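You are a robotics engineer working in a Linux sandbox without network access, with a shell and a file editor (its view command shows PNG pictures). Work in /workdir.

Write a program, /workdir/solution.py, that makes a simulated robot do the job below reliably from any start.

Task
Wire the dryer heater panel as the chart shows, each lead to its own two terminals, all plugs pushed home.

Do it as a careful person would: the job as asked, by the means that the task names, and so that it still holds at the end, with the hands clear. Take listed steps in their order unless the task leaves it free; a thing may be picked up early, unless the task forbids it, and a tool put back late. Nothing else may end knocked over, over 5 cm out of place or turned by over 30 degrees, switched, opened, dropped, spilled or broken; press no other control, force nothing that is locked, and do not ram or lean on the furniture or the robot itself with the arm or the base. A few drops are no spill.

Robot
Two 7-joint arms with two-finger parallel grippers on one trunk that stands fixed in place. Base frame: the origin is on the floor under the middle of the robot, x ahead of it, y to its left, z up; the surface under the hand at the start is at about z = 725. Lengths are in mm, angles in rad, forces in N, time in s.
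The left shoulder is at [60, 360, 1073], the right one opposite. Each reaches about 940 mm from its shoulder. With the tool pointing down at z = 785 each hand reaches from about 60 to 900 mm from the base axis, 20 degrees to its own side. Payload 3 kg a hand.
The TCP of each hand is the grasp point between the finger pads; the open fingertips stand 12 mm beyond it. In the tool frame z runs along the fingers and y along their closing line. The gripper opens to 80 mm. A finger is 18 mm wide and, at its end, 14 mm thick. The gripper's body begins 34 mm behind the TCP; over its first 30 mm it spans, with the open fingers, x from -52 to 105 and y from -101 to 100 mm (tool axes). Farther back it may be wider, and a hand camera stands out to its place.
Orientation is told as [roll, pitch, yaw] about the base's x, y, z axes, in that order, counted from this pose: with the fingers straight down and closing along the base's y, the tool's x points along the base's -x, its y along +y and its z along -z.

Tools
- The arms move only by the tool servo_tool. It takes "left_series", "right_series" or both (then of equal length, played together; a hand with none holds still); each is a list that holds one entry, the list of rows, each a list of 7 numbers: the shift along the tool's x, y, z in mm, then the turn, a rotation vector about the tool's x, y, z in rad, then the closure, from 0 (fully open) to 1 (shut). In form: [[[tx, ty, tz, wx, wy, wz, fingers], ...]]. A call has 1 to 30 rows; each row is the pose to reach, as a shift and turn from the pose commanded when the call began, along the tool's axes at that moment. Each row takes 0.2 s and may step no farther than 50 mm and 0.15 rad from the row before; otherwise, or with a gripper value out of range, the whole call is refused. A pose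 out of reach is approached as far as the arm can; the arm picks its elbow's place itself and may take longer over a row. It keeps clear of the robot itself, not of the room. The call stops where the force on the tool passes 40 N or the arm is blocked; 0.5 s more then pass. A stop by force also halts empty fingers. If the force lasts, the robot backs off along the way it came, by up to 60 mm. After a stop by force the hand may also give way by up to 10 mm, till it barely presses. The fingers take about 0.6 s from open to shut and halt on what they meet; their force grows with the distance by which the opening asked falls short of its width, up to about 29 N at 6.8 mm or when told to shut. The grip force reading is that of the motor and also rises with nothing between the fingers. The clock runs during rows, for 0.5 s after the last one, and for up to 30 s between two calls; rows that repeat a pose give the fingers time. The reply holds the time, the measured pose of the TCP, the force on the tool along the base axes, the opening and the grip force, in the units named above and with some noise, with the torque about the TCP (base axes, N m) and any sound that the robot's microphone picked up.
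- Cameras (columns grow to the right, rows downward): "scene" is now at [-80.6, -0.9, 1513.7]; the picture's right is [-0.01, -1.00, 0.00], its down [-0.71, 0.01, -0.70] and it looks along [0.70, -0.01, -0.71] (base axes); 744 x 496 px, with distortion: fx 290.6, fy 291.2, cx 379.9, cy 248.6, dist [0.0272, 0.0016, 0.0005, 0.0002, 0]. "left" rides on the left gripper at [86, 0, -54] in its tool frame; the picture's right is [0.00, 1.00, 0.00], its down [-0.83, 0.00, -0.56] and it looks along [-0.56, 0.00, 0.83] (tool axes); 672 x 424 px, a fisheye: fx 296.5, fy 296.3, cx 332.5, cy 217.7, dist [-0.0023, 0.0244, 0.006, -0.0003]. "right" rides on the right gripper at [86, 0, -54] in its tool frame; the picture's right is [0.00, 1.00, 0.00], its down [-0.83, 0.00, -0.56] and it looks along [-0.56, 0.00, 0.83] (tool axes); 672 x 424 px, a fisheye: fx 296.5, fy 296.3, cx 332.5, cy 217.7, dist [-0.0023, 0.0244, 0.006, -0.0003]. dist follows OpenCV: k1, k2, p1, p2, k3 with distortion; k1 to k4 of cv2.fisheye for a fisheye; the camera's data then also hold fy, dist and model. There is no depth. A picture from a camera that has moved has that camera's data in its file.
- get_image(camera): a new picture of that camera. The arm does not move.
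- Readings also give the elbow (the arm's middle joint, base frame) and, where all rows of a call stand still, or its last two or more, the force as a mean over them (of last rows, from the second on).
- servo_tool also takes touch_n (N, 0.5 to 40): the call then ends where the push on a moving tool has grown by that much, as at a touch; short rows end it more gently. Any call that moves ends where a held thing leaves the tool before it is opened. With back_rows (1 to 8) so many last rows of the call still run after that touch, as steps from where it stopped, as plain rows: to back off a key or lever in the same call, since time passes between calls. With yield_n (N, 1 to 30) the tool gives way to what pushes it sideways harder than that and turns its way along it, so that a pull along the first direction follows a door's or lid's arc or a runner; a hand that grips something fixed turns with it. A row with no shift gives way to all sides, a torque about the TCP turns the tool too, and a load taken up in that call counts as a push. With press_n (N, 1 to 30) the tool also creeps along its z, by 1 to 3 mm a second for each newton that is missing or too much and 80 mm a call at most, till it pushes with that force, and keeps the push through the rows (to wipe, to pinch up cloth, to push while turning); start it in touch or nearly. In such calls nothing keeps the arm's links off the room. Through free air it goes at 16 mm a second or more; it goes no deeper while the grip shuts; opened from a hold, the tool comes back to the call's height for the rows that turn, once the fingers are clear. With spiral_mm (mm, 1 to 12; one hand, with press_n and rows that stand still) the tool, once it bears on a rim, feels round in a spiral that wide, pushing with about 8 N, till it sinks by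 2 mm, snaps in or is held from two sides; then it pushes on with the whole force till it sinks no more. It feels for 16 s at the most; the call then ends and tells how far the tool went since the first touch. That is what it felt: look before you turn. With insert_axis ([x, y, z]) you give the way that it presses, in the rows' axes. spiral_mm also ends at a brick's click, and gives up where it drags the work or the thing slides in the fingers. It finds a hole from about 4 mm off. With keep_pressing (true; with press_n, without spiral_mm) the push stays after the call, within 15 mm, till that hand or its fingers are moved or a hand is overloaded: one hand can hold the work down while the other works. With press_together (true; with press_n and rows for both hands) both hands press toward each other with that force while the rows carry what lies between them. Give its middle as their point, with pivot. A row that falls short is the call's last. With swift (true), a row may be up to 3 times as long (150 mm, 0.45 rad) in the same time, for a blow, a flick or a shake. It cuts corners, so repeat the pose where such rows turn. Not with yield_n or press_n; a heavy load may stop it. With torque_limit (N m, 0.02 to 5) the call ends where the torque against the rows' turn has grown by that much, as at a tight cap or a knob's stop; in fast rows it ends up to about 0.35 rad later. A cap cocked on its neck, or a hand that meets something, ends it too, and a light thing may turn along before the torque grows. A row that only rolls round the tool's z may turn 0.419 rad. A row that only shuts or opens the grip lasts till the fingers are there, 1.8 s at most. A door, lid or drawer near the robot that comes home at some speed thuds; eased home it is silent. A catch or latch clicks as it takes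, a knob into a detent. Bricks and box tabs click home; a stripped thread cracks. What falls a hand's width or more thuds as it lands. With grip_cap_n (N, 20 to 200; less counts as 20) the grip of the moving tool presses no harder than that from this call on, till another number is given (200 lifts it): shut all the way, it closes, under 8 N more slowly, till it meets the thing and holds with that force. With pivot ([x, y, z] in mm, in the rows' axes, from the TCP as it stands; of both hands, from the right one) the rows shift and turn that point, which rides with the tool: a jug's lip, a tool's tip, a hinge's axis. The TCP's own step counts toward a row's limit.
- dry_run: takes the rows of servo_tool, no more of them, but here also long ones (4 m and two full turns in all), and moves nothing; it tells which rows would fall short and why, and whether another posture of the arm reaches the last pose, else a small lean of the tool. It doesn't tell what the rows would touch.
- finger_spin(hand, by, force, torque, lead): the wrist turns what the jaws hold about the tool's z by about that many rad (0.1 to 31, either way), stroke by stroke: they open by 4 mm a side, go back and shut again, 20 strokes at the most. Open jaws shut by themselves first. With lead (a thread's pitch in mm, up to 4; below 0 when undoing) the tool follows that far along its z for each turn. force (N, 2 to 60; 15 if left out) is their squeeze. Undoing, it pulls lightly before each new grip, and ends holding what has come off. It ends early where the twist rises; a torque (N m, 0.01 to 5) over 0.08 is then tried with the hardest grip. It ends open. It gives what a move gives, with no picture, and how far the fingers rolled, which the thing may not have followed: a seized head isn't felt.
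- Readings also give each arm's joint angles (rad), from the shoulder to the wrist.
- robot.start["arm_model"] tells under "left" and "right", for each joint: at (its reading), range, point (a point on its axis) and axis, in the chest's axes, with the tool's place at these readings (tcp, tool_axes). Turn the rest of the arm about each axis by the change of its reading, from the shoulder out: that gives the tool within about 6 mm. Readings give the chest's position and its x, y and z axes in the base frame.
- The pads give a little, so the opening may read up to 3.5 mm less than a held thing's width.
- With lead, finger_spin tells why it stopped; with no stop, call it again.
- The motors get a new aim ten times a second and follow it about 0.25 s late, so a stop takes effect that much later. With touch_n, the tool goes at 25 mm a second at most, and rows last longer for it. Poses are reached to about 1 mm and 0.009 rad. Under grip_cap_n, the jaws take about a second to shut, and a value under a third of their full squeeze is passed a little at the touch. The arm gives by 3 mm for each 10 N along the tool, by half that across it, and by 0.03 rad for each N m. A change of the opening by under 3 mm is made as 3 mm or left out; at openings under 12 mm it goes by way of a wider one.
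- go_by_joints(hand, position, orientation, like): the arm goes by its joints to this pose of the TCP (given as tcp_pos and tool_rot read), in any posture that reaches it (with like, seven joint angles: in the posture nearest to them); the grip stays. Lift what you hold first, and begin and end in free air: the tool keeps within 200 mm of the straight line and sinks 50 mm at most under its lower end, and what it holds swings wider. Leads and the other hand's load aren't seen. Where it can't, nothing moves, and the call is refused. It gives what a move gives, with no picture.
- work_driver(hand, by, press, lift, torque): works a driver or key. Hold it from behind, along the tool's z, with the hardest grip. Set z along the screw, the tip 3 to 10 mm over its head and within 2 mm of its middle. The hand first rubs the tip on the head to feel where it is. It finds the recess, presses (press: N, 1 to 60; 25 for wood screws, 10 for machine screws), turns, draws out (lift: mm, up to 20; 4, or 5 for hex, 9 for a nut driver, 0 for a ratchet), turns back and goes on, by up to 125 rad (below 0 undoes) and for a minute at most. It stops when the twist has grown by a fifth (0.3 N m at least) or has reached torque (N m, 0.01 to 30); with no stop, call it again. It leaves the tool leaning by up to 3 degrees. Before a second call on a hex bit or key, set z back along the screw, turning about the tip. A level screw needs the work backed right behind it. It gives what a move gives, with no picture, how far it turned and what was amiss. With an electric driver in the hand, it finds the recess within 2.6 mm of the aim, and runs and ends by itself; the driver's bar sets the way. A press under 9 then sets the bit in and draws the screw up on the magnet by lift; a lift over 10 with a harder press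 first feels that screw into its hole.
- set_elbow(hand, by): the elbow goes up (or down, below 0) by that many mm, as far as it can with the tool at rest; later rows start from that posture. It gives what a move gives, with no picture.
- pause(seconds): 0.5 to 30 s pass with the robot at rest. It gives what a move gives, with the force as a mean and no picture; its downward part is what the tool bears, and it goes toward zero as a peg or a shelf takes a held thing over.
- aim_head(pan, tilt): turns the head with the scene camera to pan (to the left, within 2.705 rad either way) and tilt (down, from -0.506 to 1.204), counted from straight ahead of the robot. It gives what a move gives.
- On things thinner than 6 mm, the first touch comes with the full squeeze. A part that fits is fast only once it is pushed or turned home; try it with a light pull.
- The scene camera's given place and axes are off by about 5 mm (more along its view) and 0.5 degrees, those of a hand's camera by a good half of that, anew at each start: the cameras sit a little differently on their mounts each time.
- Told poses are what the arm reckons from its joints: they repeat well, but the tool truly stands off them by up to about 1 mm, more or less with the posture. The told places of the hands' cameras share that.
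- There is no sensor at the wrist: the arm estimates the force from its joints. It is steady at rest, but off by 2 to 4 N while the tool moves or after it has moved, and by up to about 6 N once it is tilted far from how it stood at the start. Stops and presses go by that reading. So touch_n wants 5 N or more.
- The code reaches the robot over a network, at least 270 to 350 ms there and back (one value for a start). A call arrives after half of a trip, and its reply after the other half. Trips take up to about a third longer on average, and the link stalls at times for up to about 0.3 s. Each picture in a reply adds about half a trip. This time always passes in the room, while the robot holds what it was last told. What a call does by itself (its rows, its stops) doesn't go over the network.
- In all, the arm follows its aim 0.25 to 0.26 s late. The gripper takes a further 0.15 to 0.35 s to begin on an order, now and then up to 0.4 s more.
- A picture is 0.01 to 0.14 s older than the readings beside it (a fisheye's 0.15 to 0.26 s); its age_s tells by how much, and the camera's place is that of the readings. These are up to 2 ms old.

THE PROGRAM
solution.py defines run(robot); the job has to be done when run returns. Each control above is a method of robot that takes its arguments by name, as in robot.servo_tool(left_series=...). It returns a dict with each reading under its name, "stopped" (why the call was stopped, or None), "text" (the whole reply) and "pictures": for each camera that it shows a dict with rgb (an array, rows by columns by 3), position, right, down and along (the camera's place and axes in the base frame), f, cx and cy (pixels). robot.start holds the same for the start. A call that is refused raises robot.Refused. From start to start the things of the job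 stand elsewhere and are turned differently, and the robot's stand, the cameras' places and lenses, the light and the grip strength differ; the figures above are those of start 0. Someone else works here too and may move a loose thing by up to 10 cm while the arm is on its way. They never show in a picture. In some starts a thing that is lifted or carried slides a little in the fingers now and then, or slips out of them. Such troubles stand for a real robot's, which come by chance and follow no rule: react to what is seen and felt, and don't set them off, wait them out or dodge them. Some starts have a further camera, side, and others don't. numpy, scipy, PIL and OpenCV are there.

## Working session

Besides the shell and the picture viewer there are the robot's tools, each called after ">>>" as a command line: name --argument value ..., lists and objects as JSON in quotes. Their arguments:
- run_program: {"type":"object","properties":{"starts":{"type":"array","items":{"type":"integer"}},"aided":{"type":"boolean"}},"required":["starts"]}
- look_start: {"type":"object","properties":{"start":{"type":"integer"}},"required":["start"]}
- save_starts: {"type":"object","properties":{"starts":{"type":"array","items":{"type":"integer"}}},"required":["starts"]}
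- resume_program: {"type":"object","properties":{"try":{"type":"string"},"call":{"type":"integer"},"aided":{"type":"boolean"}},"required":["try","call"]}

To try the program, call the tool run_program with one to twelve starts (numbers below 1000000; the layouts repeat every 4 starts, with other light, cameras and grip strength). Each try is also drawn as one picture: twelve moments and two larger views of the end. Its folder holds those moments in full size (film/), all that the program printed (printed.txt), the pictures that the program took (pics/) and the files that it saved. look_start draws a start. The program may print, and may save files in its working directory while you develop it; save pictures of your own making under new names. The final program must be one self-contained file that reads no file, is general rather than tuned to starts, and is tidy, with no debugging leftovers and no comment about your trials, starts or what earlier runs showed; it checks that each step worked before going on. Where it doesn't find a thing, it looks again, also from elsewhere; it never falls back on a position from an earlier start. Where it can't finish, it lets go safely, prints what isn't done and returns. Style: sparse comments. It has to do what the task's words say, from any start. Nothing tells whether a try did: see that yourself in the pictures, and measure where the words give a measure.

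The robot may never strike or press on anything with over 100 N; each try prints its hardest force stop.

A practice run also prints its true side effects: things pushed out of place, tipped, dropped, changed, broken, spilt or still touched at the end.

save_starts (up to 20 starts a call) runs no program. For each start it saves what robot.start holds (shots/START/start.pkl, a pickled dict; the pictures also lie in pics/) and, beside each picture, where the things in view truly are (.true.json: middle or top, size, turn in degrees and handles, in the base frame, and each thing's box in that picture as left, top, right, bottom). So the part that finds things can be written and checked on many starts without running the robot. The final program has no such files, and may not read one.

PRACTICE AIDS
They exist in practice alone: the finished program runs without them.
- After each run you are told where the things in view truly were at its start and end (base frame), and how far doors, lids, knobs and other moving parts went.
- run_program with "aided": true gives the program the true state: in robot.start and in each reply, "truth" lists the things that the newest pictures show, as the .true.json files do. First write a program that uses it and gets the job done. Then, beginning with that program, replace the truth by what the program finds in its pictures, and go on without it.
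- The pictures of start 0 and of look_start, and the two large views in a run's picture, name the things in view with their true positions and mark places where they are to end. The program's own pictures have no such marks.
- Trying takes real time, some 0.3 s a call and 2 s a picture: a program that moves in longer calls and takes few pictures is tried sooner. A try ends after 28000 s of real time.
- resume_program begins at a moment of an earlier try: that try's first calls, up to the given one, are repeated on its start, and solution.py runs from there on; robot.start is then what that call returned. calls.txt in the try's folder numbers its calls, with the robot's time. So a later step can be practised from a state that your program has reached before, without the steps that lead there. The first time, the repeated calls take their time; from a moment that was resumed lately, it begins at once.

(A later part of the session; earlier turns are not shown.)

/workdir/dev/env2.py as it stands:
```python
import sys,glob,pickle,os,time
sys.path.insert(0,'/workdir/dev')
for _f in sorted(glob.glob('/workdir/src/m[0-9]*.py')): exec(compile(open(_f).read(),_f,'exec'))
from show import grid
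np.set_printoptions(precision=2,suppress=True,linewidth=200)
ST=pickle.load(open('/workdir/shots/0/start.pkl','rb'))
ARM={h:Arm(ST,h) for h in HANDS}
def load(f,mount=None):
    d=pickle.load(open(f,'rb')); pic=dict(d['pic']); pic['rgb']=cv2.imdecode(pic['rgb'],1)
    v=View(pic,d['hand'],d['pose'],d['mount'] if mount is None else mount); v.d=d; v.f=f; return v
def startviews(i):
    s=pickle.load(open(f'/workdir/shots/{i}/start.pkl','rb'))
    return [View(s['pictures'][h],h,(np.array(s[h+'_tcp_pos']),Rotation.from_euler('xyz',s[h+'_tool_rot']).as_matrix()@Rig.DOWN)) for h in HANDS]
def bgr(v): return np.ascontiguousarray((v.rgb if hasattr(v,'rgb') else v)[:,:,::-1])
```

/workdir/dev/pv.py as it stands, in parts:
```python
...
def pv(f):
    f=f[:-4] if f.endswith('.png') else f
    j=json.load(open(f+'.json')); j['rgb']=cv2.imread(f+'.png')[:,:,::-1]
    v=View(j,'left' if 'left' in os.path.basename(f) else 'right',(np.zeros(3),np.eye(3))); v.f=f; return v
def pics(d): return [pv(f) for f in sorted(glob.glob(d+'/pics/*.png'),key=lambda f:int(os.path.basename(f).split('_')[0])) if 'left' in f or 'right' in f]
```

```bash
cd /workdir; cat src/m6_job.py; cat dev/pv.py; ls runs | tail -60
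```

```text
# ---------------------------------------------------------------------- job

# Where the pin feels for the hole: (ahead, left) of the place sighted, from the middle outward.
PROBES = sorted(((ahead - 1.1, 1.7 * row) for row in (-1, 0, 1) for ahead in range(abs(row) - 6, 7, 2)),
                key=lambda spot: np.hypot(spot[0] + 1.2, 1.8 * spot[1]))


class Job:
    def __init__(self, robot):
        self.rig = Rig(robot)
        self.troubles = (Trouble, robot.Refused)
        self.panel = self.planner = None
        self.wiring = {}
        self.plugged = set()
        self.hang = {}  # for each hand that holds the lead: how far ahead and below its free end hangs
        self.upright = {}  # for each hand that holds a plug ready for plugging in: its angle to the fingers
        self.misses = 0

    def done(self):
        return [colour for colour, pair in self.wiring.items() if self.plugged.issuperset(pair)]

    def check_grips(self):
        """Bring up to date what the hands hold; returns whether all is as it was."""
        before = len(self.hang), len(self.upright)
        for hand in list(self.hang):
            if self.rig.gap(hand) < 0.9:
                self.release(hand, 22)
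            elif self.rig.gap(hand) < 8.5:
                self.upright.pop(hand, None)
        return before == (len(self.hang), len(self.upright))

    def confirm_grips(self):
        if not self.check_grips():
            raise Trouble("a plug slipped in the fingers")

    def release(self, hand, opening):
        self.hang.pop(hand, None)
        self.upright.pop(hand, None)
        self.rig.fingers(hand, opening)

    # ---- places

    def stage(self):
        """Where plugs change hands: over the bare table in front of the panel."""
        return np.r_[(self.panel.centre - self.panel.R[:, 0] * 172)[:2], TABLE_Z + 70]

    def station(self, hand, back, up, facing, pitch):
        """A pose on the hand's own side of the stage, facing it."""
        yaw = -facing * SIDE[hand]
        return self.stage() - heading(yaw) * back + UP * up, attitude(yaw, pitch)

    def perch(self, hand):
        """The pose in which the free end of the hand's lead hangs at the stage."""
        return self.station(hand, *self.hang[hand], 90, 90)

    def rest(self, hand):
        return np.array([520.0, SIDE[hand] * 380, 1000]), attitude(-25 * SIDE[hand], 85)

    def park(self, hand):
        """Take an empty hand up, back and out of the other's way."""
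        rig = self.rig
        p, R = rig.pose(hand)
        if norm(p - self.rest(hand)[0]) > 10:
            if p[2] < 940:
                back = p - R[:, 2] * 45
                rig.go(hand, (back, R), rig.arms[hand].within_reach(np.r_[back[:2], 950], R), step=12)
            rig.go(hand, self.rest(hand))
            rig.swing(hand, self.rest(hand))

    # ---- looking

    def spot_panel(self):
        """Look over the table, from more places if need be, till the panel's pattern of holes is found."""
        rig = self.rig
        for ahead, aside, yaw, pitch, distance in ((760, 20, -15, 100, 310), (760, 120, -5, 105, 400),
                                                   (680, 60, -30, 100, 330), (820, 160, 0, 95, 340)):
            views = []
            for hand in HANDS:
                pose = viewpoint([ahead, aside * SIDE[hand], BLOCK_Z], yaw * SIDE[hand], pitch, distance)
                if rig.arms[hand].solve(*pose) is not None:
                    rig.swing(hand, pose)
                    views.append(rig.look(hand))
                    rig.swing(hand, self.rest(hand))
            for some in (views, views[:1], views[1:]):
                rough = some and find_panel(some)
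                panel = rough and next(filter(None, (match_terminals(view, rough) for view in views)), None)
                if panel:
                    return panel
        raise Trouble("the panel was not found")

    def survey(self):
        """Find the panel, and calibrate both cameras on its terminals."""
        rig, views = self.rig, []
        for hand in HANDS:
            rig.swing(hand, self.rest(hand))
        panel = self.spot_panel()
        for hand in HANDS:
            side = SIDE[hand]
            for aim, yaw, pitch, distance in (([0, 0], -20, 90, 280), ([0, 50], -75, 65, 220),
                                              ([0, 50], 20, 95, 220), ([-30, 70], -40, 110, 190)):
                pose = viewpoint(panel.centre + [aim[0], aim[1] * side, 0], yaw * side, pitch, distance)
                if rig.arms[hand].solve(*pose) is not None:
                    rig.swing(hand, pose)
                    views.append(rig.look(hand))
            rig.swing(hand, self.rest(hand))
        self.panel, rig.mount = calibrate(views, panel)

    def study_chart(self):
        """Read the chart until two pictures of it agree."""
        rig, readings = self.rig, []
        middle = self.panel.centre + self.panel.R @ [280, 0, 90]
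        for views in (((0, 20, 52, 350), (0, -20, 50, 320)), ((20, 60, 58, 400), (-10, 120, 52, 350))):
            for hand in HANDS:
                for yaw, aside, pitch, distance in views:
                    target = middle + [0, aside * SIDE[hand], 10]
                    pose = viewpoint(target, -yaw * SIDE[hand], pitch, distance)
                    if not self.wiring and rig.arms[hand].solve(*pose) is not None:
                        rig.swing(hand, pose)
                        reading = read_chart(rig.look(hand), middle)
                        self.wiring = reading if reading in readings else {}
                        readings += [reading] if reading else []
                self.park(hand)
        if not self.wiring:
            raise Trouble("the chart could not be read")
        self.planner = Planner(rig.arms, self.panel, self.wiring)

    def inspect(self):
        """Look at the panel from both sides, and strike off the plugs that are not in their terminals."""
        rig, views = self.rig, []
        for hand in HANDS:
            rig.fingers(hand, 80)
            rig.swing(hand, viewpoint(self.panel.centre + [0, 60 * SIDE[hand], 0], -10 * SIDE[hand], 95, 320))
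            views.append(rig.look(hand))
            self.park(hand)
        self.plugged = {terminal for colour, pair in self.wiring.items() for terminal in pair
                        if terminal in self.plugged and seated(views, self.panel, terminal, colour)}

    # ---- lifting a lead from the table

    def hold_cost(self, hand, pose, opening, clutter):
        tips = pose[0] + np.array([[x, y * (opening / 2 + 14), 0] for x in (-9, 9) for y in (-1, 1)]) @ pose[1].T
        return (self.rig.arms[hand].strain(*pose) + 12 * shortfall(self.panel.distance(tips).min(), 5)
                + 4 * min(1.5, shortfall(clearance(pose, clutter, opening).min(initial=99), 5))
                + 0.3 * self.planner.hazard(pose, self.done(), opening))

    def best_hold(self, hand, top, lead):
        """(pose, distance from the plug, things around) of the best way to take a lead, or None."""
        clutter, best = top.clutter(lead), (12, None)
        for point, yaw, inward in lead.holds():
            pose = np.r_[point, TABLE_Z + 13], attitude(yaw)
            cost = 1.5 * (inward > 0) + inward / 60 + abs(yaw) / 180
            cost += self.hold_cost(hand, pose, 18 if inward else 26, clutter)
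            best = min(best, (cost, (pose, inward, clutter)), key=price)
        return best[1]

    def find_lead(self, colour):
        """The hand that is to lift this lead, and its hold."""
        rig = self.rig
        for ahead, aside, yaw, pitch in ((-15, 320, -5, 105), (-150, 90, -60, 105), (60, 400, 25, 110),
                                         (170, 120, -30, 100)):
            for hand in HANDS:
                middle = self.panel.centre + [ahead, SIDE[hand] * aside, TABLE_Z - BLOCK_Z]
                pose = viewpoint(middle, yaw * SIDE[hand], pitch, 320)
                if rig.arms[hand].solve(*pose) is None:
                    continue
                rig.fingers(hand, 80)
                rig.swing(hand, pose)
                top = TableTop(rig.look(hand), self.panel, middle, (250, 260))
                lead = top.lead(colour)
                hold = lead and self.best_hold(hand, top, lead)
                if hold:
                    return hand, hold
                rig.swing(hand, self.rest(hand))
        raise Trouble(f"the {colour} lead was not found")

    def grasp(self, hand, colour, pose):
        """Look at the lead from close by and grip it; returns the hold."""
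        rig = self.rig
        rig.opening[hand] = 80
        for _ in range(4):
            rig.go(hand, shifted(pose, UP * 150))
            top = TableTop(rig.look(hand), self.panel, pose[0] - pose[1][:, 0] * 40, (160, 160))
            lead = top.lead(colour, 70)
            hold = lead and self.best_hold(hand, top, lead)
            if not hold:
                raise Trouble(f"the {colour} lead is no longer where it was")
            moved, (pose, inward, _) = norm(hold[0][0] - pose[0]), hold
            if moved < 25:
                break
        rig.opening[hand] = 18 if inward else 26
        rig.go(hand, shifted(pose, UP * 150), shifted(pose, UP * 20), step=20)
        depth, step = (-3, 0.8) if inward else (1.7, 1.5)
        touched = rig.move({hand: [shifted(pose, UP * depth)]}, step=step, touch_n=12)
        if touched or inward:
            rig.ease_off(hand, 0.4)
        if rig.pose(hand)[0][2] > pose[0][2] + 5:
            raise Trouble(f"a finger met something above the {colour} lead")
        if not inward:
            rig.fingers(hand, 15)
        gap = rig.fingers(hand, 0)
        if not (0.9 < gap < 3.5 if inward else 8.5 < gap < 13.5):
            self.release(hand, 26)
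            raise Trouble(f"the fingers missed the {colour} lead")
        return hold

    def drag_clear(self, hand, pose, inward, clutter):
        """Draw a lead by its cord to where the fingers have room for its plug; returns the hold expected there."""
        plug = shifted(pose, pose[1][:, 0] * inward)
        ways = [heading(way) * length for way in range(0, 360, 30) for length in (25, 45, 70)]
        way = min(ways, key=lambda way: self.hold_cost(hand, shifted(plug, way), 46, clutter) + norm(way) / 100
                  + self.hold_cost(hand, shifted(pose, way), 26, clutter)
                  + 20 * ((plug[0] + way)[0] < self.stage()[0]))
        self.rig.go(hand, shifted(pose, UP * 8), shifted(pose, way + UP * 8), shifted(pose, way + UP * 2), step=6)
        self.release(hand, 20)
        self.rig.go(hand, shifted(pose, way + UP * 60), step=15)
        return shifted(plug, way)

    def lift(self, colour):
        """Take a lead from the table by one end, if possible by its plug."""
        hand, (pose, _, _) = self.find_lead(colour)
        self.rig.swing(hand, shifted(pose, UP * 200))
        for drags_left in (2, 1, 0):
            pose, inward, clutter = self.grasp(hand, colour, pose)
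            if not (inward and drags_left):
                break
            pose = self.drag_clear(hand, pose, inward, clutter)
        self.hang[hand] = 58, max(CORD + 24 - inward, 195) if inward else CORD + 4
        self.misses = 0

    def raise_to_stage(self, hand):
        rig, place = self.rig, self.perch(hand)
        p, R = rig.pose(hand)
        if norm(p[:2] - self.stage()[:2]) > 90:
            height = 1030 if p[2] < 760 else 1090
            above = rig.arms[hand].within_reach(np.r_[p[:2], height], R)
            rig.move({hand: [above]}, step=18)
            rig.go(hand, (np.r_[place[0][0], p[1], height], attitude(np.clip(bearing(-R[:, 0]), -45, 45))), step=18)
        rig.go(hand, place, step=18)

    def lay_down(self, hand):
        """Lay the hanging lead on the table beside the panel."""
        start = np.r_[(self.panel.centre + self.panel.R @ [0, 350 * SIDE[hand], 0])[:2], TABLE_Z]
        self.raise_to_stage(hand)
        course = (([-150, 0, 305], 90), ([110, 0, 305], 70), ([110, 0, 200], 80), ([50, 0, 110], 95),
                  ([-40, 0, 35], 110))
        poses = (self.rig.arms[hand].within_reach(start + place, attitude(0, pitch)) for place, pitch in course)
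        self.rig.go(hand, *poses, step=15)
        self.release(hand, 30)
        self.park(hand)

    # ---- taking the hanging plug

    def locate(self, hand):
        """The hanging plug, from three pictures of this hand and one of the other; None if it is not seen."""
        rig, holder = self.rig, OTHER[hand]
        rig.opening[hand] = 80
        if norm(rig.pose(hand)[0] - self.stage()) > 200:
            rig.swing(hand, self.station(hand, 190, 140, 85, 80))
        for up in (70, 90, 60):
            rig.go(holder, shifted(self.perch(holder), UP * 80), step=10)
            rig.go(hand, self.station(hand, 95, up, 40, 80), step=20)
            without = rig.look(hand)
            rig.go(holder, self.perch(holder), step=6)
            rig.wait(3)
            watch, views = self.station(hand, 90, up, 85, 80), [rig.look(hand)]
            views[0].ground = without.rgb
            for aside in (30, -30):
                rig.go(hand, shifted(watch, watch[1][:, 1] * aside * SIDE[hand]), step=20)
                rig.wait(1)
                views.append(rig.look(hand))
            plug = Hanging([*views, rig.look(holder)], self.stage())
            self.confirm_grips()
            if plug.found:
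                return plug
        return None

    def reach_for(self, hand, plug, pitch, roll):
        """Put the open fingers round the hanging plug, leaning and keeping to one side to spare the cord."""
        rig, (ahead, aside) = self.rig, approach(hand)
        R = turn(ahead * np.radians(roll) * SIDE[hand]) @ attitude(bearing(ahead), 90 - LEAN + pitch)
        goal, followed = (plug.middle - R @ SEAT + aside * 11 - ahead * 0.8, R), 0
        lane = shifted(goal, aside * (5 + 3 * self.misses))
        rig.go(hand, shifted(lane, -ahead * 60))
        if hand == "left":
            rig.lower_elbow(hand, 1260)  # turns the bulge of this forearm away from the other hand
        rig.go(hand, lane, step=8)
        for tolerance in (1.8, 2.2, 3.5):
            rig.go(hand, shifted(goal, ahead * followed), step=3)
            rig.settle(hand, shifted(goal, ahead * followed))
            rig.wait(1.5)
            moved = drift(plug.views[-1], rig.look(OTHER[hand]), plug.middle) @ ahead
            if abs(moved - followed) < tolerance:
                return
            if abs(moved) > 10:
                break
            followed = moved
        raise Trouble("the hanging plug gave way to the gripper")

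    def present(self, hand, plug):
        """Turn a plug on a kinked cord till its pin points away from this hand, and raise it for a flat grip."""
        rig, holder = self.rig, OTHER[hand]
        angle = (bearing(approach(hand)[0]) - bearing(plug.axis)) % 360 - 180
        spin, (p, R) = turn(UP * np.radians(np.clip(angle, -70, 70))), rig.pose(holder)
        place = self.stage() + UP * 40
        pose = place + spin @ (p - plug.middle), spin @ R
        rig.go(hand, self.station(hand, 170, 90, 85, 45), step=20)
        rig.go(holder, pose, step=3)
        rig.settle(holder, pose)
        rig.wait(4)
        plug.middle, plug.axis, plug.views = place, spin @ plug.axis, [rig.look(holder)]

    def take(self, hand, colour):
        """Grip the hanging plug pin down."""
        rig, (ahead, aside) = self.rig, approach(hand)
        plug = self.locate(hand) if self.misses < 4 else None
        if plug and (abs(plug.axis @ aside) > 0.25 or plug.axis @ ahead < -0.3):
            self.present(hand, plug)
        pitch, roll = np.degrees(np.arcsin(plug.axis @ np.c_[ahead, aside])) if plug else (0, 0)
        if not (plug and plug.colour in (colour, None) and -60 < pitch < 16 and abs(roll) < 35):
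            self.park(hand)
            self.lay_down(OTHER[hand])
            raise Trouble(f"no {colour} plug hung fit to be taken")
        own_pitch = max(min(pitch, 0) - 3 * self.misses, -48)
        self.misses += 1
        try:
            self.reach_for(hand, plug, own_pitch, np.clip(10 + roll, 10 + own_pitch / 3, 25))
            if not 8.5 < rig.fingers(hand, 0) < 13:
                raise Trouble("the fingers missed the hanging plug")
        except Trouble:
            self.release(hand, 80)
            rig.go(hand, shifted(rig.pose(hand), -ahead * 60), step=15)
            raise
        self.hang[hand], self.misses = (46, 195), 0
        self.upright[hand] = np.clip(LEAN + pitch - own_pitch, 18, 29)

    def carry(self, paths):
        """Move both hands with the lead between them, stopping if the cord comes taut."""
        self.rig.go_both(paths, step=15, touch_n=14)
        self.confirm_grips()

    def level(self):
        """Bring both hands level at the stage, with too little slack for the cord to loop over a gripper."""
        rig = self.rig
        low, high = sorted(HANDS, key=lambda hand: rig.pose(hand)[0][2])
        if max(norm(rig.pose(hand)[0][:2] - self.stage()[:2]) for hand in HANDS) > 120:
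            rise = UP * max(930 - rig.pose(low)[0][2], 0)
            self.carry({hand: [shifted(rig.pose(hand), rise), self.station(hand, 78, 170, 80, 66)] for hand in HANDS})
        elif rig.pose(high)[0][2] > rig.pose(low)[0][2] + 120:
            more = 0.7 * (self.hang[high][1] - 195)
            back = shifted(rig.pose(low), self.panel.R @ [-25, (65 + more) * SIDE[low], 25])
            ends = {hand: self.station(hand, 80 + more, 120, 85, 66) for hand in HANDS}
            try:
                self.carry({low: [back, ends[low]], high: [self.station(high, 65, 165 + more, 90, 80), ends[high]]})
            except Trouble:
                if self.check_grips():
                    self.leave_to(high)
                raise

    def leave_to(self, keeper):
        """One hand rises; the other sinks and lets its end hang."""
        rig, other = self.rig, OTHER[keeper]
        rig.move({keeper: [self.station(keeper, 50, 190, 90, 66)], other: [self.station(other, 55, 45, 85, 70)]},
                 step=15, touch_n=18)
        self.confirm_grips()
        self.release(other, 80)
        rig.go_both({keeper: [self.perch(keeper)], other: [self.station(other, 90, 60, 85, 80)]}, step=10)

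    # ---- plugging in

    def sight(self, hand, terminal, yaw):
        """Where to aim at the terminal, by what the camera shows of it and of the fingers."""
        socket, views = self.panel.sockets[terminal], []
        for height in (30, 12):
            self.rig.go(hand, holding(socket + UP * height, yaw, self.upright[hand]), step=8, touch_n=14)
            views.append(self.rig.look(hand))
        offset = np.mean([finger_offset(view) for view in views])
        return socket + panel_shift(views, self.panel, socket) - heading(yaw + 90) * offset

    def probe(self, hand, level):
        """Set the pin down lightly; returns whether it sinks on under a little more force, as it does in a hole.

        Returns None if the pin is far from where it should be in the fingers.
        """
        rig, heights = self.rig, []
        rig.go(hand, shifted(level, UP * 8), step=10)
        rig.settle(hand, shifted(level, UP * 8))
        for force in (6, 12):
            if not rig.move({hand: [shifted(level, -UP * (force + 5))]}, step=1.0, touch_n=force):
                return None
            heights.append(rig.pose(hand)[0][2])
        return heights[0] - heights[1] > 0.9 if heights[1] < level[0][2] + 7 else None

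    def press(self, hand, level, yaw, heard):
        """Push on a plug whose pin is in the hole, rocking it a little; returns whether it has snapped home.

        The arm gives way sideways under load, which would jam the pin, so each step takes that back.
        """
        rig = self.rig
        for ahead, force in ((0, 21), (1.5, 21), (-1.5, 21), (-3, 21), (3, 21), (0, 28)):
            for _ in range(6):
                astray = (rig.pose(hand)[0] - level[0] - heading(yaw) * ahead) * [1, 1, 0]
                missing = force - rig.force(hand)[2]
                if "snap" in rig.sounds[heard:] or (missing < 2.5 and norm(astray) < 0.5):
                    break
                rig.nudge(hand, -astray - UP * np.clip(0.4 * missing, -2, 3))
        return "snap" in rig.sounds[heard:]

    def firm_down(self, hand):
        """Push a plug that has snapped in straight to the bottom, and keep a light push on it."""
        for force in (21, 5):
            for _ in range(8):
                excess = self.rig.force(hand) - UP * force
                if np.abs(excess).max() < 3:
                    break
                self.rig.nudge(hand, np.maximum(excess * [0.25, 0.25, 0.4], -3))

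    def push_in(self, hand, terminal, yaw):
        """Find the hole with the pin, push the plug in till it snaps, and let it go."""
        rig = self.rig
        socket, heard = self.sight(hand, terminal, yaw), len(rig.sounds)
        for ahead, left in PROBES:
            self.confirm_grips()
            level = holding(socket + heading(yaw) * ahead + heading(yaw + 90) * left, yaw, self.upright[hand])
            sank = self.probe(hand, level)
            entered = sank or "snap" in rig.sounds[heard:]
            if entered and self.press(hand, level, yaw, heard):
                self.plugged.add(terminal)
                self.firm_down(hand)
                self.release(hand, 22)
                return
            rig.go(hand, rig.pose(hand), (np.r_[rig.pose(hand)[0][:2], level[0][2] + 8], level[1]), step=5)
            if entered or sank is None:
                break
        del self.upright[hand]
        raise Trouble(f"the plug did not go into terminal {terminal + 1}")

    def plug_first(self, colour):
        """Carry both plugs from the stage to the panel, and push one in."""
        first, terminal, yaw, waiting = self.planner.route(colour, self.done())
        over = [holding(self.panel.sockets[terminal] + UP * height, yaw) for height in (150, 30)]
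        self.level()
        self.carry({first: [self.station(first, 78, 170, 80, 66), *over],
                    OTHER[first]: [self.station(OTHER[first], 78, 170, 80, 66), shifted(waiting, UP * 60), waiting]})
        self.push_in(first, terminal, yaw)
        self.park(first)

    def plug_second(self, hand, terminal, mate):
        sockets = self.panel.sockets
        yaw = self.planner.stance(hand, terminal, self.done(), True)[1]
        height = np.clip(np.sqrt(max(165 ** 2 - norm(sockets[terminal] - sockets[mate]) ** 2, 0)) - PIN, 40, 95)
        self.rig.go(hand, holding(sockets[terminal] + UP * height, yaw), step=12)
        self.push_in(hand, terminal, yaw)
        self.park(hand)

    def unplug(self, terminal):
        """Pull a plug out again, so that its lead can be taken afresh."""
        rig, socket, done = self.rig, self.panel.sockets[terminal], self.done()
        hand = min(set(HANDS) - set(self.hang), key=lambda hand: self.planner.stance(hand, terminal, done))
        yaw = self.planner.stance(hand, terminal, done)[1]
        for other in self.hang:
            rig.go(other, shifted(rig.pose(other), UP * 50), self.planner.waiting(hand, terminal, yaw, 0, done)[1],
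                   step=12)
        grip = holding(socket - UP * PIN, yaw)
        behind = shifted(grip, -heading(yaw) * 22)
        rig.opening[hand] = 24
        rig.go(hand, shifted(behind, UP * 170))
        rig.go(hand, behind, grip, step=5, touch_n=12)
        self.plugged.discard(terminal)
        if not 8.5 < rig.fingers(hand, 0) < 13:
            self.release(hand, 24)
            raise Trouble(f"there is no plug in terminal {terminal + 1}")
        self.hang[hand], self.upright[hand] = (46, 195), LEAN
        rig.go(hand, shifted(grip, UP * 30), step=3)

    # ---- the whole job

    def advance(self, colour):
        """Do the next step for this lead, whatever state it is in."""
        self.confirm_grips()
        held, pair = list(self.hang), self.wiring[colour]
        home = [terminal for terminal in pair if terminal in self.plugged]
        if home and self.upright:
            self.plug_second(held[0], sum(pair) - home[0], home[0])
        elif home:
            self.unplug(home[0])
        elif not held:
            self.lift(colour)
        elif len(held) == 1:
            self.raise_to_stage(held[0])
            self.take(OTHER[held[0]], colour)
        elif len(self.upright) < 2:
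            self.level()
            self.leave_to(max(held, key=lambda hand: hand in self.upright))
        else:
            self.plug_first(colour)

    def clear_hands(self):
        """Park the hands that hold nothing."""
        self.check_grips()
        for hand in sorted(set(HANDS) - set(self.hang), key=lambda hand: -self.rig.pose(hand)[0][2]):
            self.release(hand, max(self.rig.opening[hand], 22))
            self.park(hand)

    def attempt(self, step, *arguments):
        try:
            step(*arguments)
            return True
        except self.troubles as trouble:
            print("Setback:", trouble)
            return False

    def connect(self, colour):
        setbacks = 0
        while colour not in self.done() and setbacks < 8:
            if not self.attempt(self.advance, colour):
                setbacks += 1
                self.attempt(self.clear_hands)
        self.put_away()

    def put_away(self):
        """Lay down what is still held, and park both hands."""
        self.attempt(self.clear_hands)
        if len(self.hang) == 2:
            self.attempt(self.level)
        if len(self.hang) == 2 and not self.attempt(self.leave_to, "right"):
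            self.release("left", 30)
        self.attempt(self.clear_hands)
        for hand in list(self.hang):
            if not self.attempt(self.lay_down, hand):
                self.release(hand, 30)
        self.attempt(self.clear_hands)

    def work(self):
        for step in (self.survey, self.study_chart):
            if not any(self.attempt(step) for _ in range(3)):
                print("Not done: no lead is wired.")
                return
        for _ in range(3):
            for colour in self.planner.order(self.done()):
                self.connect(colour)
                self.attempt(self.inspect)
        missing = ", ".join(colour for colour in self.wiring if colour not in self.done())
        print(f"Not done: the {missing} lead." if missing else "All leads are plugged in as the chart shows.")


def run(robot):
    Job(robot).work()
exec(open('/workdir/dev/env2.py').read())
import json
def pv(f):
    f=f[:-4] if f.endswith('.png') else f
    j=json.load(open(f+'.json')); j['rgb']=cv2.imread(f+'.png')[:,:,::-1]
    v=View(j,'left' if 'left' in os.path.basename(f) else 'right',(np.zeros(3),np.eye(3))); v.f=f; return v
def pics(d): return [pv(f) for f in sorted(glob.glob(d+'/pics/*.png'),key=lambda f:int(os.path.basename(f).split('_')[0])) if 'left' in f or 'right' in f]
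044_start47
044_start48
044_start49
045_start50
045_start51
045_start52
045_start53
045_start54
045_start55
046_start51
047_start55
048_start51
049_start56
049_start57
049_start58
049_start59
050_start57
050_start58
050_start60
050_start63
051_start200
051_start201
051_start202
051_start203
051_start204
051_start205
051_start206
051_start207
051_start208
051_start209
051_start210
051_start211
052_start204
053_start204
054_start200
054_start202
054_start204
054_start211
054_start212
054_start213
054_start214
054_start215
055_start212
055_start215
055_start216
055_start217
055_start218
055_start219
056_start300
056_start301
056_start302
056_start303
056_start304
056_start305
056_start306
056_start307
056_start308
056_start309
056_start310
056_start311
```

```bash
cd /workdir; cat src/m0_head.py src/m2_cam.py src/m4_rig.py; cat dev/env2.py
```

```text
"""Wire the heater panel as its chart shows.

Each lead is lifted by one end. Each hand in turn takes the plug that hangs
down, so that both plugs end up pin down in the fingers; then the two are
pushed into their terminals one after the other.
"""
import functools
import itertools
import re

import cv2
import numpy as np
from scipy import ndimage, optimize, sparse
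from scipy.sparse import csgraph
from scipy.spatial import cKDTree
from scipy.spatial.transform import Rotation

HANDS = ("left", "right")
SIDE = {"left": 1, "right": -1}
OTHER = {"left": "right", "right": "left"}
UP = np.array([0.0, 0.0, 1.0])
TABLE_Z = 725.0


class Trouble(Exception):
    """A step did not work out."""


# ---------------------------------------------------------------- geometry

def unit(v):
    v = np.asarray(v, float)
    return v / (np.linalg.norm(v, axis=-1, keepdims=True) + 1e-12)


def norm(v):
    return np.linalg.norm(v, axis=-1)


def heading(yaw):
    return np.array([np.cos(np.radians(yaw)), np.sin(np.radians(yaw)), 0.0])


def bearing(v):
    return float(np.degrees(np.arctan2(v[1], v[0])))


def turn(vector):
    return cv2.Rodrigues(np.asarray(vector, float))[0]


def turn_vector(R):
    return Rotation.from_matrix(R).as_rotvec()


def attitude(yaw, pitch=90.0):
    """Tool axes with the fingers `pitch` degrees below level and the camera behind them."""
    ahead, s, c = heading(yaw), np.sin(np.radians(pitch)), np.cos(np.radians(pitch))
    x, z = -UP * c - ahead * s, ahead * c - UP * s
    return np.column_stack([x, np.cross(z, x), z])


def between(a, b, share):
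    return a[0] + (b[0] - a[0]) * share, a[1] @ turn(turn_vector(a[1].T @ b[1]) * share)


# ------------------------------------------------------------------ cameras

CAMERA_AT = np.array([86.0, 0.0, -54.0])
CAMERA_ALONG = unit([-0.56, 0.0, 0.83])


def viewpoint(target, yaw, pitch, distance):
    R = attitude(yaw, pitch)
    return np.asarray(target, float) - R @ (CAMERA_AT + CAMERA_ALONG * distance), R


class View:
    """One picture of a hand's fisheye camera."""

    def __init__(self, picture, hand, pose, mount=np.zeros(6)):
        self.hand, self.pose, self.rgb = hand, pose, np.ascontiguousarray(picture["rgb"])
        self.told_p = np.array(picture["position"], float)
        self.told_R = Rotation.from_matrix(np.c_[picture["right"], picture["down"], picture["along"]]).as_matrix()
        self.focal = np.array([picture["f"], picture.get("fy", picture["f"])])
        self.centre = np.array([picture["cx"], picture["cy"]])
        self.lens = np.r_[picture["dist"][3::-1], 1.0]
        self.ground = None  # the same picture without the thing that is looked for, if there is one
        self.remount(mount)

    def remount(self, mount):
        """Correct the camera's told place by a shift and a turn in its own axes."""
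        self.p, self.R = self.told_p + self.told_R @ mount[:3], self.told_R @ turn(mount[3:])

    def project(self, points):
        v = (np.asarray(points, float) - self.p) @ self.R
        r = np.hypot(v[..., 0], v[..., 1]) + 1e-9
        angle = np.arctan2(r, v[..., 2])
        return v[..., :2] * (angle * np.polyval(self.lens, angle ** 2) / r)[..., None] * self.focal + self.centre

    def sees(self, points):
        """Whether the points are in the picture and clear of the open gripper."""
        u, v = np.moveaxis((self.project(points) - self.centre) / self.focal, -1, 0)
        fingers = (v > 0.2) & (np.abs(u) > 0.3)
        return (np.hypot(u, v) < 1.08) & (v > -0.69) & (v < 0.5) & ~fingers

    def sample(self, points, image=None):
        """The picture's values at a grid of points in space."""
        pixels = self.project(points).astype(np.float32)
        return cv2.remap(self.rgb if image is None else image, pixels, None, cv2.INTER_LINEAR)


# ------------------------------------------------------------------- motion

class Rig:
    """The robot, with moves given as poses in the base frame."""

    DOWN = np.diag([-1.0, 1.0, -1.0])

    def __init__(self, robot):
        self.robot, self.reading = robot, robot.start
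        self.arms = {h: Arm(robot.start, h) for h in HANDS}
        self.opening = {h: 80.0 for h in HANDS}
        self.mount = {h: np.zeros(6) for h in HANDS}
        self.aim = {h: self.pose(h) for h in HANDS}
        self.sounds = []

    def call(self, name, **arguments):
        reply = getattr(self.robot, name)(**arguments)
        if "left_tcp_pos" in reply:
            self.reading = reply
        self.sounds += re.findall("snap", " ".join(re.findall(r"heard.*", reply["text"])))
        return reply

    def pose(self, hand):
        R = Rotation.from_euler("xyz", self.reading[hand + "_tool_rot"]).as_matrix() @ self.DOWN
        return np.array(self.reading[hand + "_tcp_pos"], float), R

    def gap(self, hand):
        return self.reading[hand + "_finger_gap"]

    def force(self, hand):
        return np.array(self.reading[hand + "_contact_force"], float)

    def look(self, hand):
        picture = self.call("get_image", camera=hand)["pictures"][hand]
        return View(picture, hand, self.pose(hand), self.mount[hand])

    def wait(self, seconds):
        self.call("pause", seconds=seconds)

    def origin(self, hand):
        """The pose that rows count from: the last aim where a load holds the hand off it."""
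        return self.aim[hand] if norm(self.aim[hand][0] - self.pose(hand)[0]) > 2.5 else self.pose(hand)

    def play(self, tracks, **options):
        series = {}
        for hand, track in tracks.items():
            p0, R0 = self.origin(hand)
            closure = 1 - self.opening[hand] / 80
            series[hand + "_series"] = [[np.r_[R0.T @ (p - p0), turn_vector(R0.T @ R), closure].tolist()
                                         for p, R in track]]
        reply = self.call("servo_tool", **series, **options)
        short = "out of reach" in reply["text"] and any(self.miss(h, tracks[h][-1]) > 3 for h in tracks)
        stopped = reply["stopped"] or ("it fell short" if short else None)
        for hand, track in tracks.items():
            self.aim[hand] = self.pose(hand) if stopped else track[-1]
        return stopped

    def move(self, paths, step=30.0, **options):
        """Lead one or both hands through equally many poses; returns why it stopped, if it did."""
        tracks, last = {h: [] for h in paths}, {h: self.origin(h) for h in paths}
        for goals in zip(*paths.values()):
            goals = dict(zip(paths, goals))
            rows = max(max(norm(goals[h][0] - last[h][0]) / step,
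                           norm(turn_vector(last[h][1].T @ goals[h][1])) / 0.11) for h in paths)
            for share in np.linspace(0, 1, int(rows) + 2)[1:]:
                for h in paths:
                    tracks[h].append(between(last[h], goals[h], share))
            last = goals
        for first in range(0, len(tracks[next(iter(paths))]), 30):
            part = {h: track[first:first + 30] for h, track in tracks.items()}
            stopped = self.play(part, **options)
            if stopped:
                return stopped
        return None

    def miss(self, hand, pose):
        p, R = self.pose(hand)
        return norm(p - pose[0]) + 60 * norm(turn_vector(R.T @ pose[1]))

    def go(self, hand, *poses, **options):
        stopped = self.move({hand: poses}, **options)
        if stopped:
            raise Trouble(f"the {hand} hand was stopped: {stopped}")

    def go_both(self, paths, **options):
        stopped = self.move(paths, **options)
        if stopped:
            raise Trouble(f"the hands were stopped: {stopped}")

    def nudge(self, hand, by, **options):
        self.move({hand: [shifted(self.origin(hand), by)]}, step=1.5, **options)

    def ease_off(self, hand, rise):
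        """Stop pressing on what the hand has met."""
        self.nudge(hand, self.pose(hand)[0] - self.aim[hand][0] + UP * rise)

    def settle(self, hand, pose):
        for _ in range(3):
            if norm(self.pose(hand)[0] - pose[0]) < 0.45:
                break
            self.go(hand, pose)

    def swing(self, hand, pose):
        """Go by the joints, which also brings the arm into an easy posture."""
        posture = self.arms[hand].solve(*pose)
        if posture is None:
            raise Trouble(f"a pose is out of the {hand} hand's reach")
        angles = Rotation.from_matrix(pose[1] @ self.DOWN).as_euler("xyz")
        try:
            self.call("go_by_joints", hand=hand, position=pose[0].tolist(), orientation=angles.tolist(),
                      like=posture.tolist())
            self.aim[hand] = self.pose(hand)
        except self.robot.Refused:
            self.go(hand, pose)
        if self.miss(hand, pose) > 10:
            raise Trouble(f"the {hand} hand did not arrive")

    def lower_elbow(self, hand, height):
        excess = self.reading[hand + "_elbow"][2] - height
        if excess > 8:
            self.call("set_elbow", hand=hand, by=-excess)

    def fingers(self, hand, opening):
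        self.opening[hand] = opening
        if self.play({hand: [self.origin(hand)]}):
            self.play({hand: [self.origin(hand)]})
        for _ in range(3):
            gap = self.gap(hand)
            if abs(gap - opening) < 2 or (opening == 0 and gap < 14):
                break
            self.wait(0.5)
        return self.gap(hand)


import sys,glob,pickle,os,time
sys.path.insert(0,'/workdir/dev')
for _f in sorted(glob.glob('/workdir/src/m[0-9]*.py')): exec(compile(open(_f).read(),_f,'exec'))
from show import grid
np.set_printoptions(precision=2,suppress=True,linewidth=200)
ST=pickle.load(open('/workdir/shots/0/start.pkl','rb'))
ARM={h:Arm(ST,h) for h in HANDS}
def load(f,mount=None):
    d=pickle.load(open(f,'rb')); pic=dict(d['pic']); pic['rgb']=cv2.imdecode(pic['rgb'],1)
    v=View(pic,d['hand'],d['pose'],d['mount'] if mount is None else mount); v.d=d; v.f=f; return v
def startviews(i):
    s=pickle.load(open(f'/workdir/shots/{i}/start.pkl','rb'))
    return [View(s['pictures'][h],h,(np.array(s[h+'_tcp_pos']),Rotation.from_euler('xyz',s[h+'_tool_rot']).as_matrix()@Rig.DOWN)) for h in HANDS]
def bgr(v): return np.ascontiguousarray((v.rgb if hasattr(v,'rgb') else v)[:,:,::-1])
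```

```bash
cd /workdir; cat src/m3b_leads.py src/m3c_plug.py src/m3d_chart.py; ls runs/056_start311 runs/056_start311/pics; cat runs/056_start311/printed.txt
```

```text
# -------------------------------------------------------------------- leads

HUES = {"red": (-14, 9), "orange": (9, 30), "yellow": (30, 62), "blue": (-155, -108), "purple": (-108, -55)}
COLOURS = (*HUES, "white")
CORD = 230.0


def colour_strength(ratio, colour, palest=0.7):
    """How strongly a picture, divided by the colour of its ground, shows this colour."""
    r, g, b = np.moveaxis(ratio, -1, 0)
    high, low = ratio.max(-1), ratio.min(-1)
    if colour == "white":
        return np.maximum(low - 1, 0) * (low > 0.72 * high)
    hue = np.degrees(np.arctan2(np.sqrt(3) * (g - b), 2 * r - g - b))
    return (high - low) * ((hue > HUES[colour][0]) & (hue <= HUES[colour][1]) & (low < palest * high))


def colour_mask(ratio, colour):
    strength = colour_strength(ratio, colour)
    return strength > np.maximum(0.4, 0.45 * ndimage.maximum_filter(strength, 7))


class Lead:
    """A lead as it lies: its middle line, from end to end, and its width along it."""

    STEP = 3.0

    def __init__(self, points):
        near = cKDTree(points).sparse_distance_matrix(cKDTree(points), 14, output_type="coo_matrix").tocsr()
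        end = np.argmax(csgraph.dijkstra(near, indices=0))
        bins = (csgraph.dijkstra(near, indices=end) / self.STEP).astype(int)
        count = np.bincount(bins)
        filled, steps = np.flatnonzero(count), np.arange(len(count))
        self.line = np.column_stack([np.interp(steps, filled, np.bincount(bins, c)[filled] / count[filled])
                                     for c in points.T])
        self.width, self.points, self.bins = count / self.STEP, points, bins
        self.length = len(count) * self.STEP

    def holds(self):
        """Places to take it by: (point, yaw toward the far end, distance from the near plug)."""
        found, last = [], len(self.line) - 1
        for order in (np.arange(last + 1), np.arange(last, -1, -1)):
            bulk = np.convolve(self.width[order[:14]], np.ones(8) / 8, "valid")
            first = int(np.argmax(bulk))
            if not 8 < bulk[first] < 18:
                continue
            body = self.points[np.isin(self.bins, order[first:first + 8])].mean(0)
            whole = self.points[np.isin(self.bins, order[first:first + 14])]
            along = np.linalg.svd(whole - whole.mean(0), full_matrices=False)[2][0]
            found.append((body, bearing(along * np.sign(along @ (whole.mean(0) - body))), 0.0))
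            for i in range(first + 16, min(first + 32, last - 3), 2):
                if 1 < self.width[order[i - 3:i + 4]].min():
                    along = self.line[order[i + 3]] - self.line[order[i - 3]]
                    found.append((self.line[order[i]], bearing(along), (i - first - 4) * self.STEP))
        return found


class TableTop:
    """A view laid flat on the table, a millimetre to the pixel."""

    def __init__(self, view, panel, middle, half):
        self.grid = level_grid(np.r_[middle[:2], TABLE_Z + 3], 0, half, 1.0)
        flat = view.sample(self.grid)
        rough = cv2.medianBlur(flat[::2, ::2].copy(), 25)
        ground = cv2.resize(rough, flat.shape[1::-1]).astype(np.float32) + 2
        self.ratio = (flat + np.float32(2)) / ground
        self.seen = view.sees(self.grid)
        rays = (self.grid - view.p) / (view.p[2] - TABLE_Z - 3)
        self.bare = np.all([panel.distance(view.p + rays * (view.p[2] - z), inset) > 0
                            for z, inset in ((TABLE_Z, 0), (PLATE_Z, -1), (BLOCK_Z, [5, 27]))], 0)

    def lead(self, colour, shortest=110):
        mask = colour_mask(self.ratio, colour) & self.seen & (self.bare | (colour != "white"))
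        _, labels, stats, _ = cv2.connectedComponentsWithStats(mask.astype(np.uint8))
        mask &= (stats[:, cv2.CC_STAT_AREA] > (60 if colour == "white" else 14))[labels]
        points = self.grid[mask][:, :2]
        if not 100 < len(points) < 15000:
            return None
        pairs = cKDTree(points).query_pairs(13.9, output_type="ndarray")
        links = sparse.coo_matrix((np.ones(len(pairs)), pairs.T), (len(points),) * 2)
        groups = csgraph.connected_components(links, directed=False)[1]
        leads = [Lead(points[groups == g]) for g in np.flatnonzero(np.bincount(groups) > 250)]
        leads = [lead for lead in leads if shortest < lead.length < 380
                 and np.percentile(lead.width, 35) < 8 and lead.holds()]
        return max(leads, key=lambda lead: lead.length, default=None)

    def clutter(self, lead):
        """Points on the table that are taken by something else than this lead."""
        taken = np.any([colour_mask(self.ratio, c) for c in COLOURS], 0) & self.seen & self.bare
        points = self.grid[cv2.blur(taken.astype(np.float32), (3, 3)) > 0.6][:, :2]
        own = np.r_[lead.points, *(a + np.outer([3, 6, 9], unit(a - b)) for a, b in lead.line[[[0, 8], [-1, -9]]])]
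        return np.insert(points[cKDTree(own).query(points)[0] > 3.5], 2, TABLE_Z + 3, 1)


# -------------------------------------------------------------------- plugs

PIN, NOSE = 9.0, 21.0
PROFILE = ([-21, -12.01, -12, 12, 21, 40], [2.3, 2.3, 5.8, 5.8, 2.4, 1.6])


class Silhouette:
    """How much each point near a guess looks, in one view, like the middle of a plug with this axis."""

    def __init__(self, view, guess, axis, half, pitch):
        self.eye, self.guess, self.pitch = view.p, guess, pitch
        self.sight = unit(guess - view.p)
        across = unit(np.cross(axis, self.sight))
        self.axes = np.c_[np.cross(self.sight, across), across]
        rows, columns = np.arange(-24, 28, pitch), np.arange(-13, 13.01, pitch)
        heights = np.arange(-21, 40, 0.5)[:, None]
        depth = (rows - heights * (axis @ self.axes[:, 0])) / max(abs(axis @ self.sight), 0.1)
        spread = np.interp(heights, *PROFILE) ** 2 - depth ** 2
        pin, body = (np.sqrt(np.maximum(spread[part], 0)).max(0)[:, None] for part in (slice(18), slice(18, None)))
        pin, body = (np.clip((r - np.abs(columns)) / pitch + 0.5, 0, 1) * (r > 0) for r in (pin, body))
        shape = cv2.blur(np.float32(np.maximum(0.6 * pin, body)), (3, 3))

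        self.margin = round(half / pitch)
        a, b = (v[0] + pitch * np.arange(-self.margin, len(v) + self.margin) for v in (rows, columns))
        grid = guess + np.stack(np.meshgrid(a, b, indexing="ij"), -1) @ self.axes.T
        patch, skip = view.sample(grid), round(1.6 / pitch)
        if view.ground is None:
            ground = cv2.resize(cv2.medianBlur(patch[::skip, ::skip].copy(), 25), patch.shape[1::-1])
        else:
            ground = view.sample(grid, view.ground)
        ratio = (patch + np.float32(6)) / (ground + np.float32(6))
        shade = np.log(ratio).mean(-1)
        contrast = np.hypot(norm(np.log(ratio) - shade[..., None]), 0.6 * shade)
        self.scores = np.max([cv2.matchTemplate(np.tanh(gain * contrast), shape, cv2.TM_CCOEFF_NORMED)
                              for gain in (2.0, 5.0)], 0)
        self.tint = ratio[np.hypot(a[:, None] * 0.6, b) < 4].mean(0)

    def score(self, points):
        rays = points - self.eye
        onto = self.eye - self.guess + rays * (norm(self.guess - self.eye) / (rays @ self.sight))[:, None]
        return ndimage.map_coordinates(self.scores, (onto @ self.axes).T / self.pitch + self.margin, order=2)


class Hanging:
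    """The plug that hangs near a guess: its middle, its axis toward the cord, and its colour.

    The first view is from the side and serves for the axis alone, as the plug may still sway in it.
    """

    def __init__(self, views, guess):
        self.views = views
        tilts = [np.radians([a, b]) for a in (-50, -25, 0, 25, 50) for b in (-25, 0, 25)]
        _, self.middle, tilt = max((self.fit(guess, tilt, 55, 1.0, 55, 37) for tilt in tilts), key=price)
        for step in np.radians([12, 12, 8, 5, 3, 2]):
            tilts = tilt + step * np.array([[0, 0], [1, 0], [-1, 0], [0, 1], [0, -1]])
            _, self.middle, tilt = max((self.fit(self.middle, tilt, 10, 0.4, 4, 17) for tilt in tilts), key=price)
        self.views = views[1:]
        self.middle = self.fit(self.middle, tilt, 10, 0.4, 3, 31)[1]
        self.axis = turn(np.r_[tilt, 0]) @ UP

    def fit(self, guess, tilt, half, pitch, reach, count):
        outlines = [Silhouette(view, guess, turn(np.r_[tilt, 0]) @ UP, half, pitch) for view in self.views]
        steps = np.linspace(-reach, reach, count)
        points = guess + np.stack(np.meshgrid(steps, steps, steps), -1).reshape(-1, 3)
        scores = np.array([outline.score(points) for outline in outlines])
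        best = scores.mean(0).argmax()
        self.found = scores[:, best].mean() > 0.55 and (scores.max(1) - scores[:, best]).mean() < 0.1
        self.scores = scores[:, best]  # dev
        self.colour = colour_of([outline.tint for outline in outlines])
        return scores[:, best].mean() - 0.05 * tilt @ tilt, points[best], tilt


def edge_map(patch):
    """Where the colour changes, in a form that hardly depends on light and shadow."""
    shade = cv2.GaussianBlur(np.log(patch + np.float32(10)), (0, 0), 1.5)
    edges = norm(np.hypot(*np.gradient(shade - 0.7 * shade.mean(-1, keepdims=True), axis=(0, 1))))
    return np.tanh(edges / edges.mean() / 1.5)


def drift(before, after, point):
    """How far a plug at this point has moved on the level, between two views from one place above it."""
    plug, around = (edge_map(view.sample(level_grid(point, 0, (20, 58), 0.5))) for view in (before, after))
    score = cv2.matchTemplate(around, plug[20:-20, 80:-80], cv2.TM_CCOEFF_NORMED)
    return np.r_[peak(score) * 0.5 - [10, 40], 0] * (score.max() > 0.5)


def finger_offset(view):
    """How far to the left of the TCP the camera sees the middle between the shut fingers."""
    across, along = np.meshgrid(np.arange(-34, 34.01, 0.2), np.arange(-22, 13, 0.5))
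    face = view.pose[0] + np.stack([np.full_like(along, 9), across, along], -1) @ view.pose[1].T
    shade = cv2.GaussianBlur(np.log(view.sample(face).mean(-1).astype(np.float32) + 15), (0, 0), 1.5)
    edges = np.abs(np.gradient(shade, axis=1))
    edges = np.tanh(edges / edges.mean() / 2)
    return (peak(cv2.matchTemplate(edges, edges[:, -51:49:-1].copy(), cv2.TM_CCOEFF_NORMED))[1] - 50) * 0.1


def colour_of(tints):
    """The colour that all views agree on, or None."""
    named = {max(COLOURS, key=lambda c: colour_strength(tint, c)) if np.ptp(tint) > 0.4 * tint.max() else None
             for tint in tints}
    return named.pop() if len(named) == 1 else None


def seated(views, panel, terminal, colour):
    """Whether a plug of this colour stands in the terminal and hides its hole."""
    socket, holes, bodies = panel.sockets[terminal], [], []
    for view in views:
        table = view.sample(level_grid(panel.centre + panel.R @ [-150, 0, -36], panel.yaw, (20, 200), 4))
        ground = np.median(table.reshape(-1, 3), 0) + 2
        across = np.outer([-2, 0, 2], unit(np.cross(UP, socket - view.p)))
        body = view.sample(socket + np.arange(2, 20, 2)[:, None, None] * UP + across) + 2.0
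        bodies.append(np.median(colour_strength(body / ground, colour)))
        scores = hole_scores(view, level_grid(socket, 0, (8.5, 8.5), 0.25), 0.25, terminal in PALE)
        holes.append(scores[28:-28, 28:-28].max())
    seated.info = holes, bodies  # dev
    return max(bodies) > 0.25 and max(holes) < 0.72


# -------------------------------------------------------------------- chart

def drawn_line(ratio, colour):
    """Middles of the two discs that the longest thin line of this colour joins, or None."""
    mask = np.uint8(colour_strength(ratio, colour, 0.8) > 0.15)
    swatches = cv2.morphologyEx(mask, cv2.MORPH_OPEN, np.ones((12, 12)))
    mask[cv2.dilate(swatches, np.ones((9, 9))) > 0] = 0
    found = cv2.HoughLinesP(mask, 1, np.pi / 180, 30, minLineLength=40, maxLineGap=16)
    if found is None:
        return None
    ends = max(found.reshape(-1, 2, 2).astype(float), key=lambda e: norm(e[1] - e[0]))
    points, along = np.argwhere(mask)[:, ::-1], unit(ends[1] - ends[0])
    local = (points - ends.mean(0)) @ np.c_[along, [-along[1], along[0]]]
    points = points[(np.abs(local[:, 1]) < 8) & (np.abs(local[:, 0]) < norm(ends[1] - ends[0]) / 2 + 25)]
    middle = points.mean(0)
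    along = np.linalg.svd(points - middle, full_matrices=False)[2][0]
    return middle + np.outer(np.percentile((points - middle) @ along, [1, 99]) + [-14, 14], along)


def number_ends(ends):
    """The terminal at each end of the diagram's lines; None unless one reading clearly fits best."""
    pattern, fits = -TERMINALS[:, 1::-1] * [1, 1.13], {}
    flat, (a, b) = pattern @ [1, 1j], ends[[np.argmin(ends[:, 0]), np.argmax(ends[:, 0])]] @ [1, 1j]
    for i, j in itertools.permutations(range(12), 2):
        factor = (b - a) / (flat[j] - flat[i])
        if 0.6 < abs(factor) < 1.4 and abs(np.angle(factor)) < 0.4:
            drawn = (a + factor * (flat - flat[i])).view(float).reshape(12, 2)
            terminals = optimize.linear_sum_assignment(norm(ends[:, None] - drawn) ** 2)[1]
            warp = cv2.findHomography(pattern[terminals], ends)[0]
            if warp is not None:
                exact = cv2.perspectiveTransform(pattern[None, terminals], warp)[0]
                fit = norm(exact - ends).max() + norm(drawn[terminals] - ends).max() / 10
                fits[tuple(terminals.tolist())] = min(fit, fits.get(tuple(terminals.tolist()), fit))
    ranked = sorted(fits, key=fits.get)
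    clear = ranked and fits[ranked[0]] < 6 and all(fits[other] > fits[ranked[0]] + 2 for other in ranked[1:])
    return list(ranked[0]) if clear else None


def read_chart(view, middle):
    """The two terminals of each colour, from the chart's diagram of the panel; None if unclear.

    The white line has no hue, so white gets the two terminals that are left.
    """
    rows, columns = np.arange(230, -230, -1)[:, None, None], np.arange(380, -380, -1)[None, :, None]
    flat = view.sample(middle + rows * np.array([0.5, 0, 0.866]) + columns * heading(90))
    paper = ndimage.grey_closing(cv2.blur(flat, (3, 3)), (25, 25, 1)) + np.float32(1)
    white = ndimage.minimum_filter(paper.min(-1), 35)
    ratio = np.where((white > 0.55 * np.percentile(white, 97))[..., None], flat / paper, 1)
    lines = [drawn_line(ratio, colour) for colour in HUES]
    terminals = all(line is not None for line in lines) and number_ends(np.concatenate(lines))
    if not terminals:
        return None
    terminals += set(range(12)).difference(terminals)
    return {colour: tuple(sorted(terminals[2 * k:2 * k + 2])) for k, colour in enumerate(COLOURS)}


runs/056_start311:
calls.txt
film
film.png
pics
printed.txt
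solution.py

runs/056_start311/pics:
000_left.json
000_left.png
000_right.json
000_right.png
000_scene.json
000_scene.png
005_left.json
005_left.png
009_right.json
009_right.png
013_left.json
013_left.png
015_left.json
015_left.png
018_left.json
018_left.png
020_left.json
020_left.png
024_right.json
024_right.png
027_right.json
027_right.png
029_right.json
029_right.png
036_left.json
036_left.png
040_right.json
040_right.png
044_left.json
044_left.png
046_left.json
046_left.png
049_left.json
049_left.png
051_left.json
051_left.png
055_right.json
055_right.png
058_right.json
058_right.png
060_right.json
060_right.png
067_left.json
067_left.png
071_right.json
071_right.png
075_left.json
075_left.png
077_left.json
077_left.png
080_left.json
080_left.png
082_left.json
082_left.png
086_right.json
086_right.png
088_right.json
088_right.png
091_right.json
091_right.png
Setback: too few terminals seen
Setback: too few terminals seen
Setback: too few terminals seen
Not done: no lead is wired.
```

```bash
cd /workdir; cat > dev/t23.py <<'EOF'
exec(open('/workdir/dev/pv.py').read())
vs=pics('runs/056_start311')
sel=[v for v in vs if int(os.path.basename(v.f)[:3]) in (13,15,18,20,24,27,29)]
ims=[bgr(v) for v in sel]
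while len(ims)%2: ims.append(np.zeros_like(ims[0]))
cv2.imwrite('dev/a.png',np.vstack([np.hstack(ims[i:i+2]) for i in range(0,len(ims),2)]))
EOF
python3 dev/t23.py; cat runs/056_start311/pics/024_right.json
```

```text
{"position": [597.5, -22.8, 994.0], "right": [-0.3417, 0.9399, -0.0036], "down": [0.7785, 0.2851, 0.5591], "along": [0.5266, 0.1883, -0.829], "f": 296.5, "cx": 332.5, "cy": 217.7, "fy": 296.3, "dist": [-0.0023, 0.0244, 0.006, -0.0003], "model": "fisheye", "age_s": 0.23}
```

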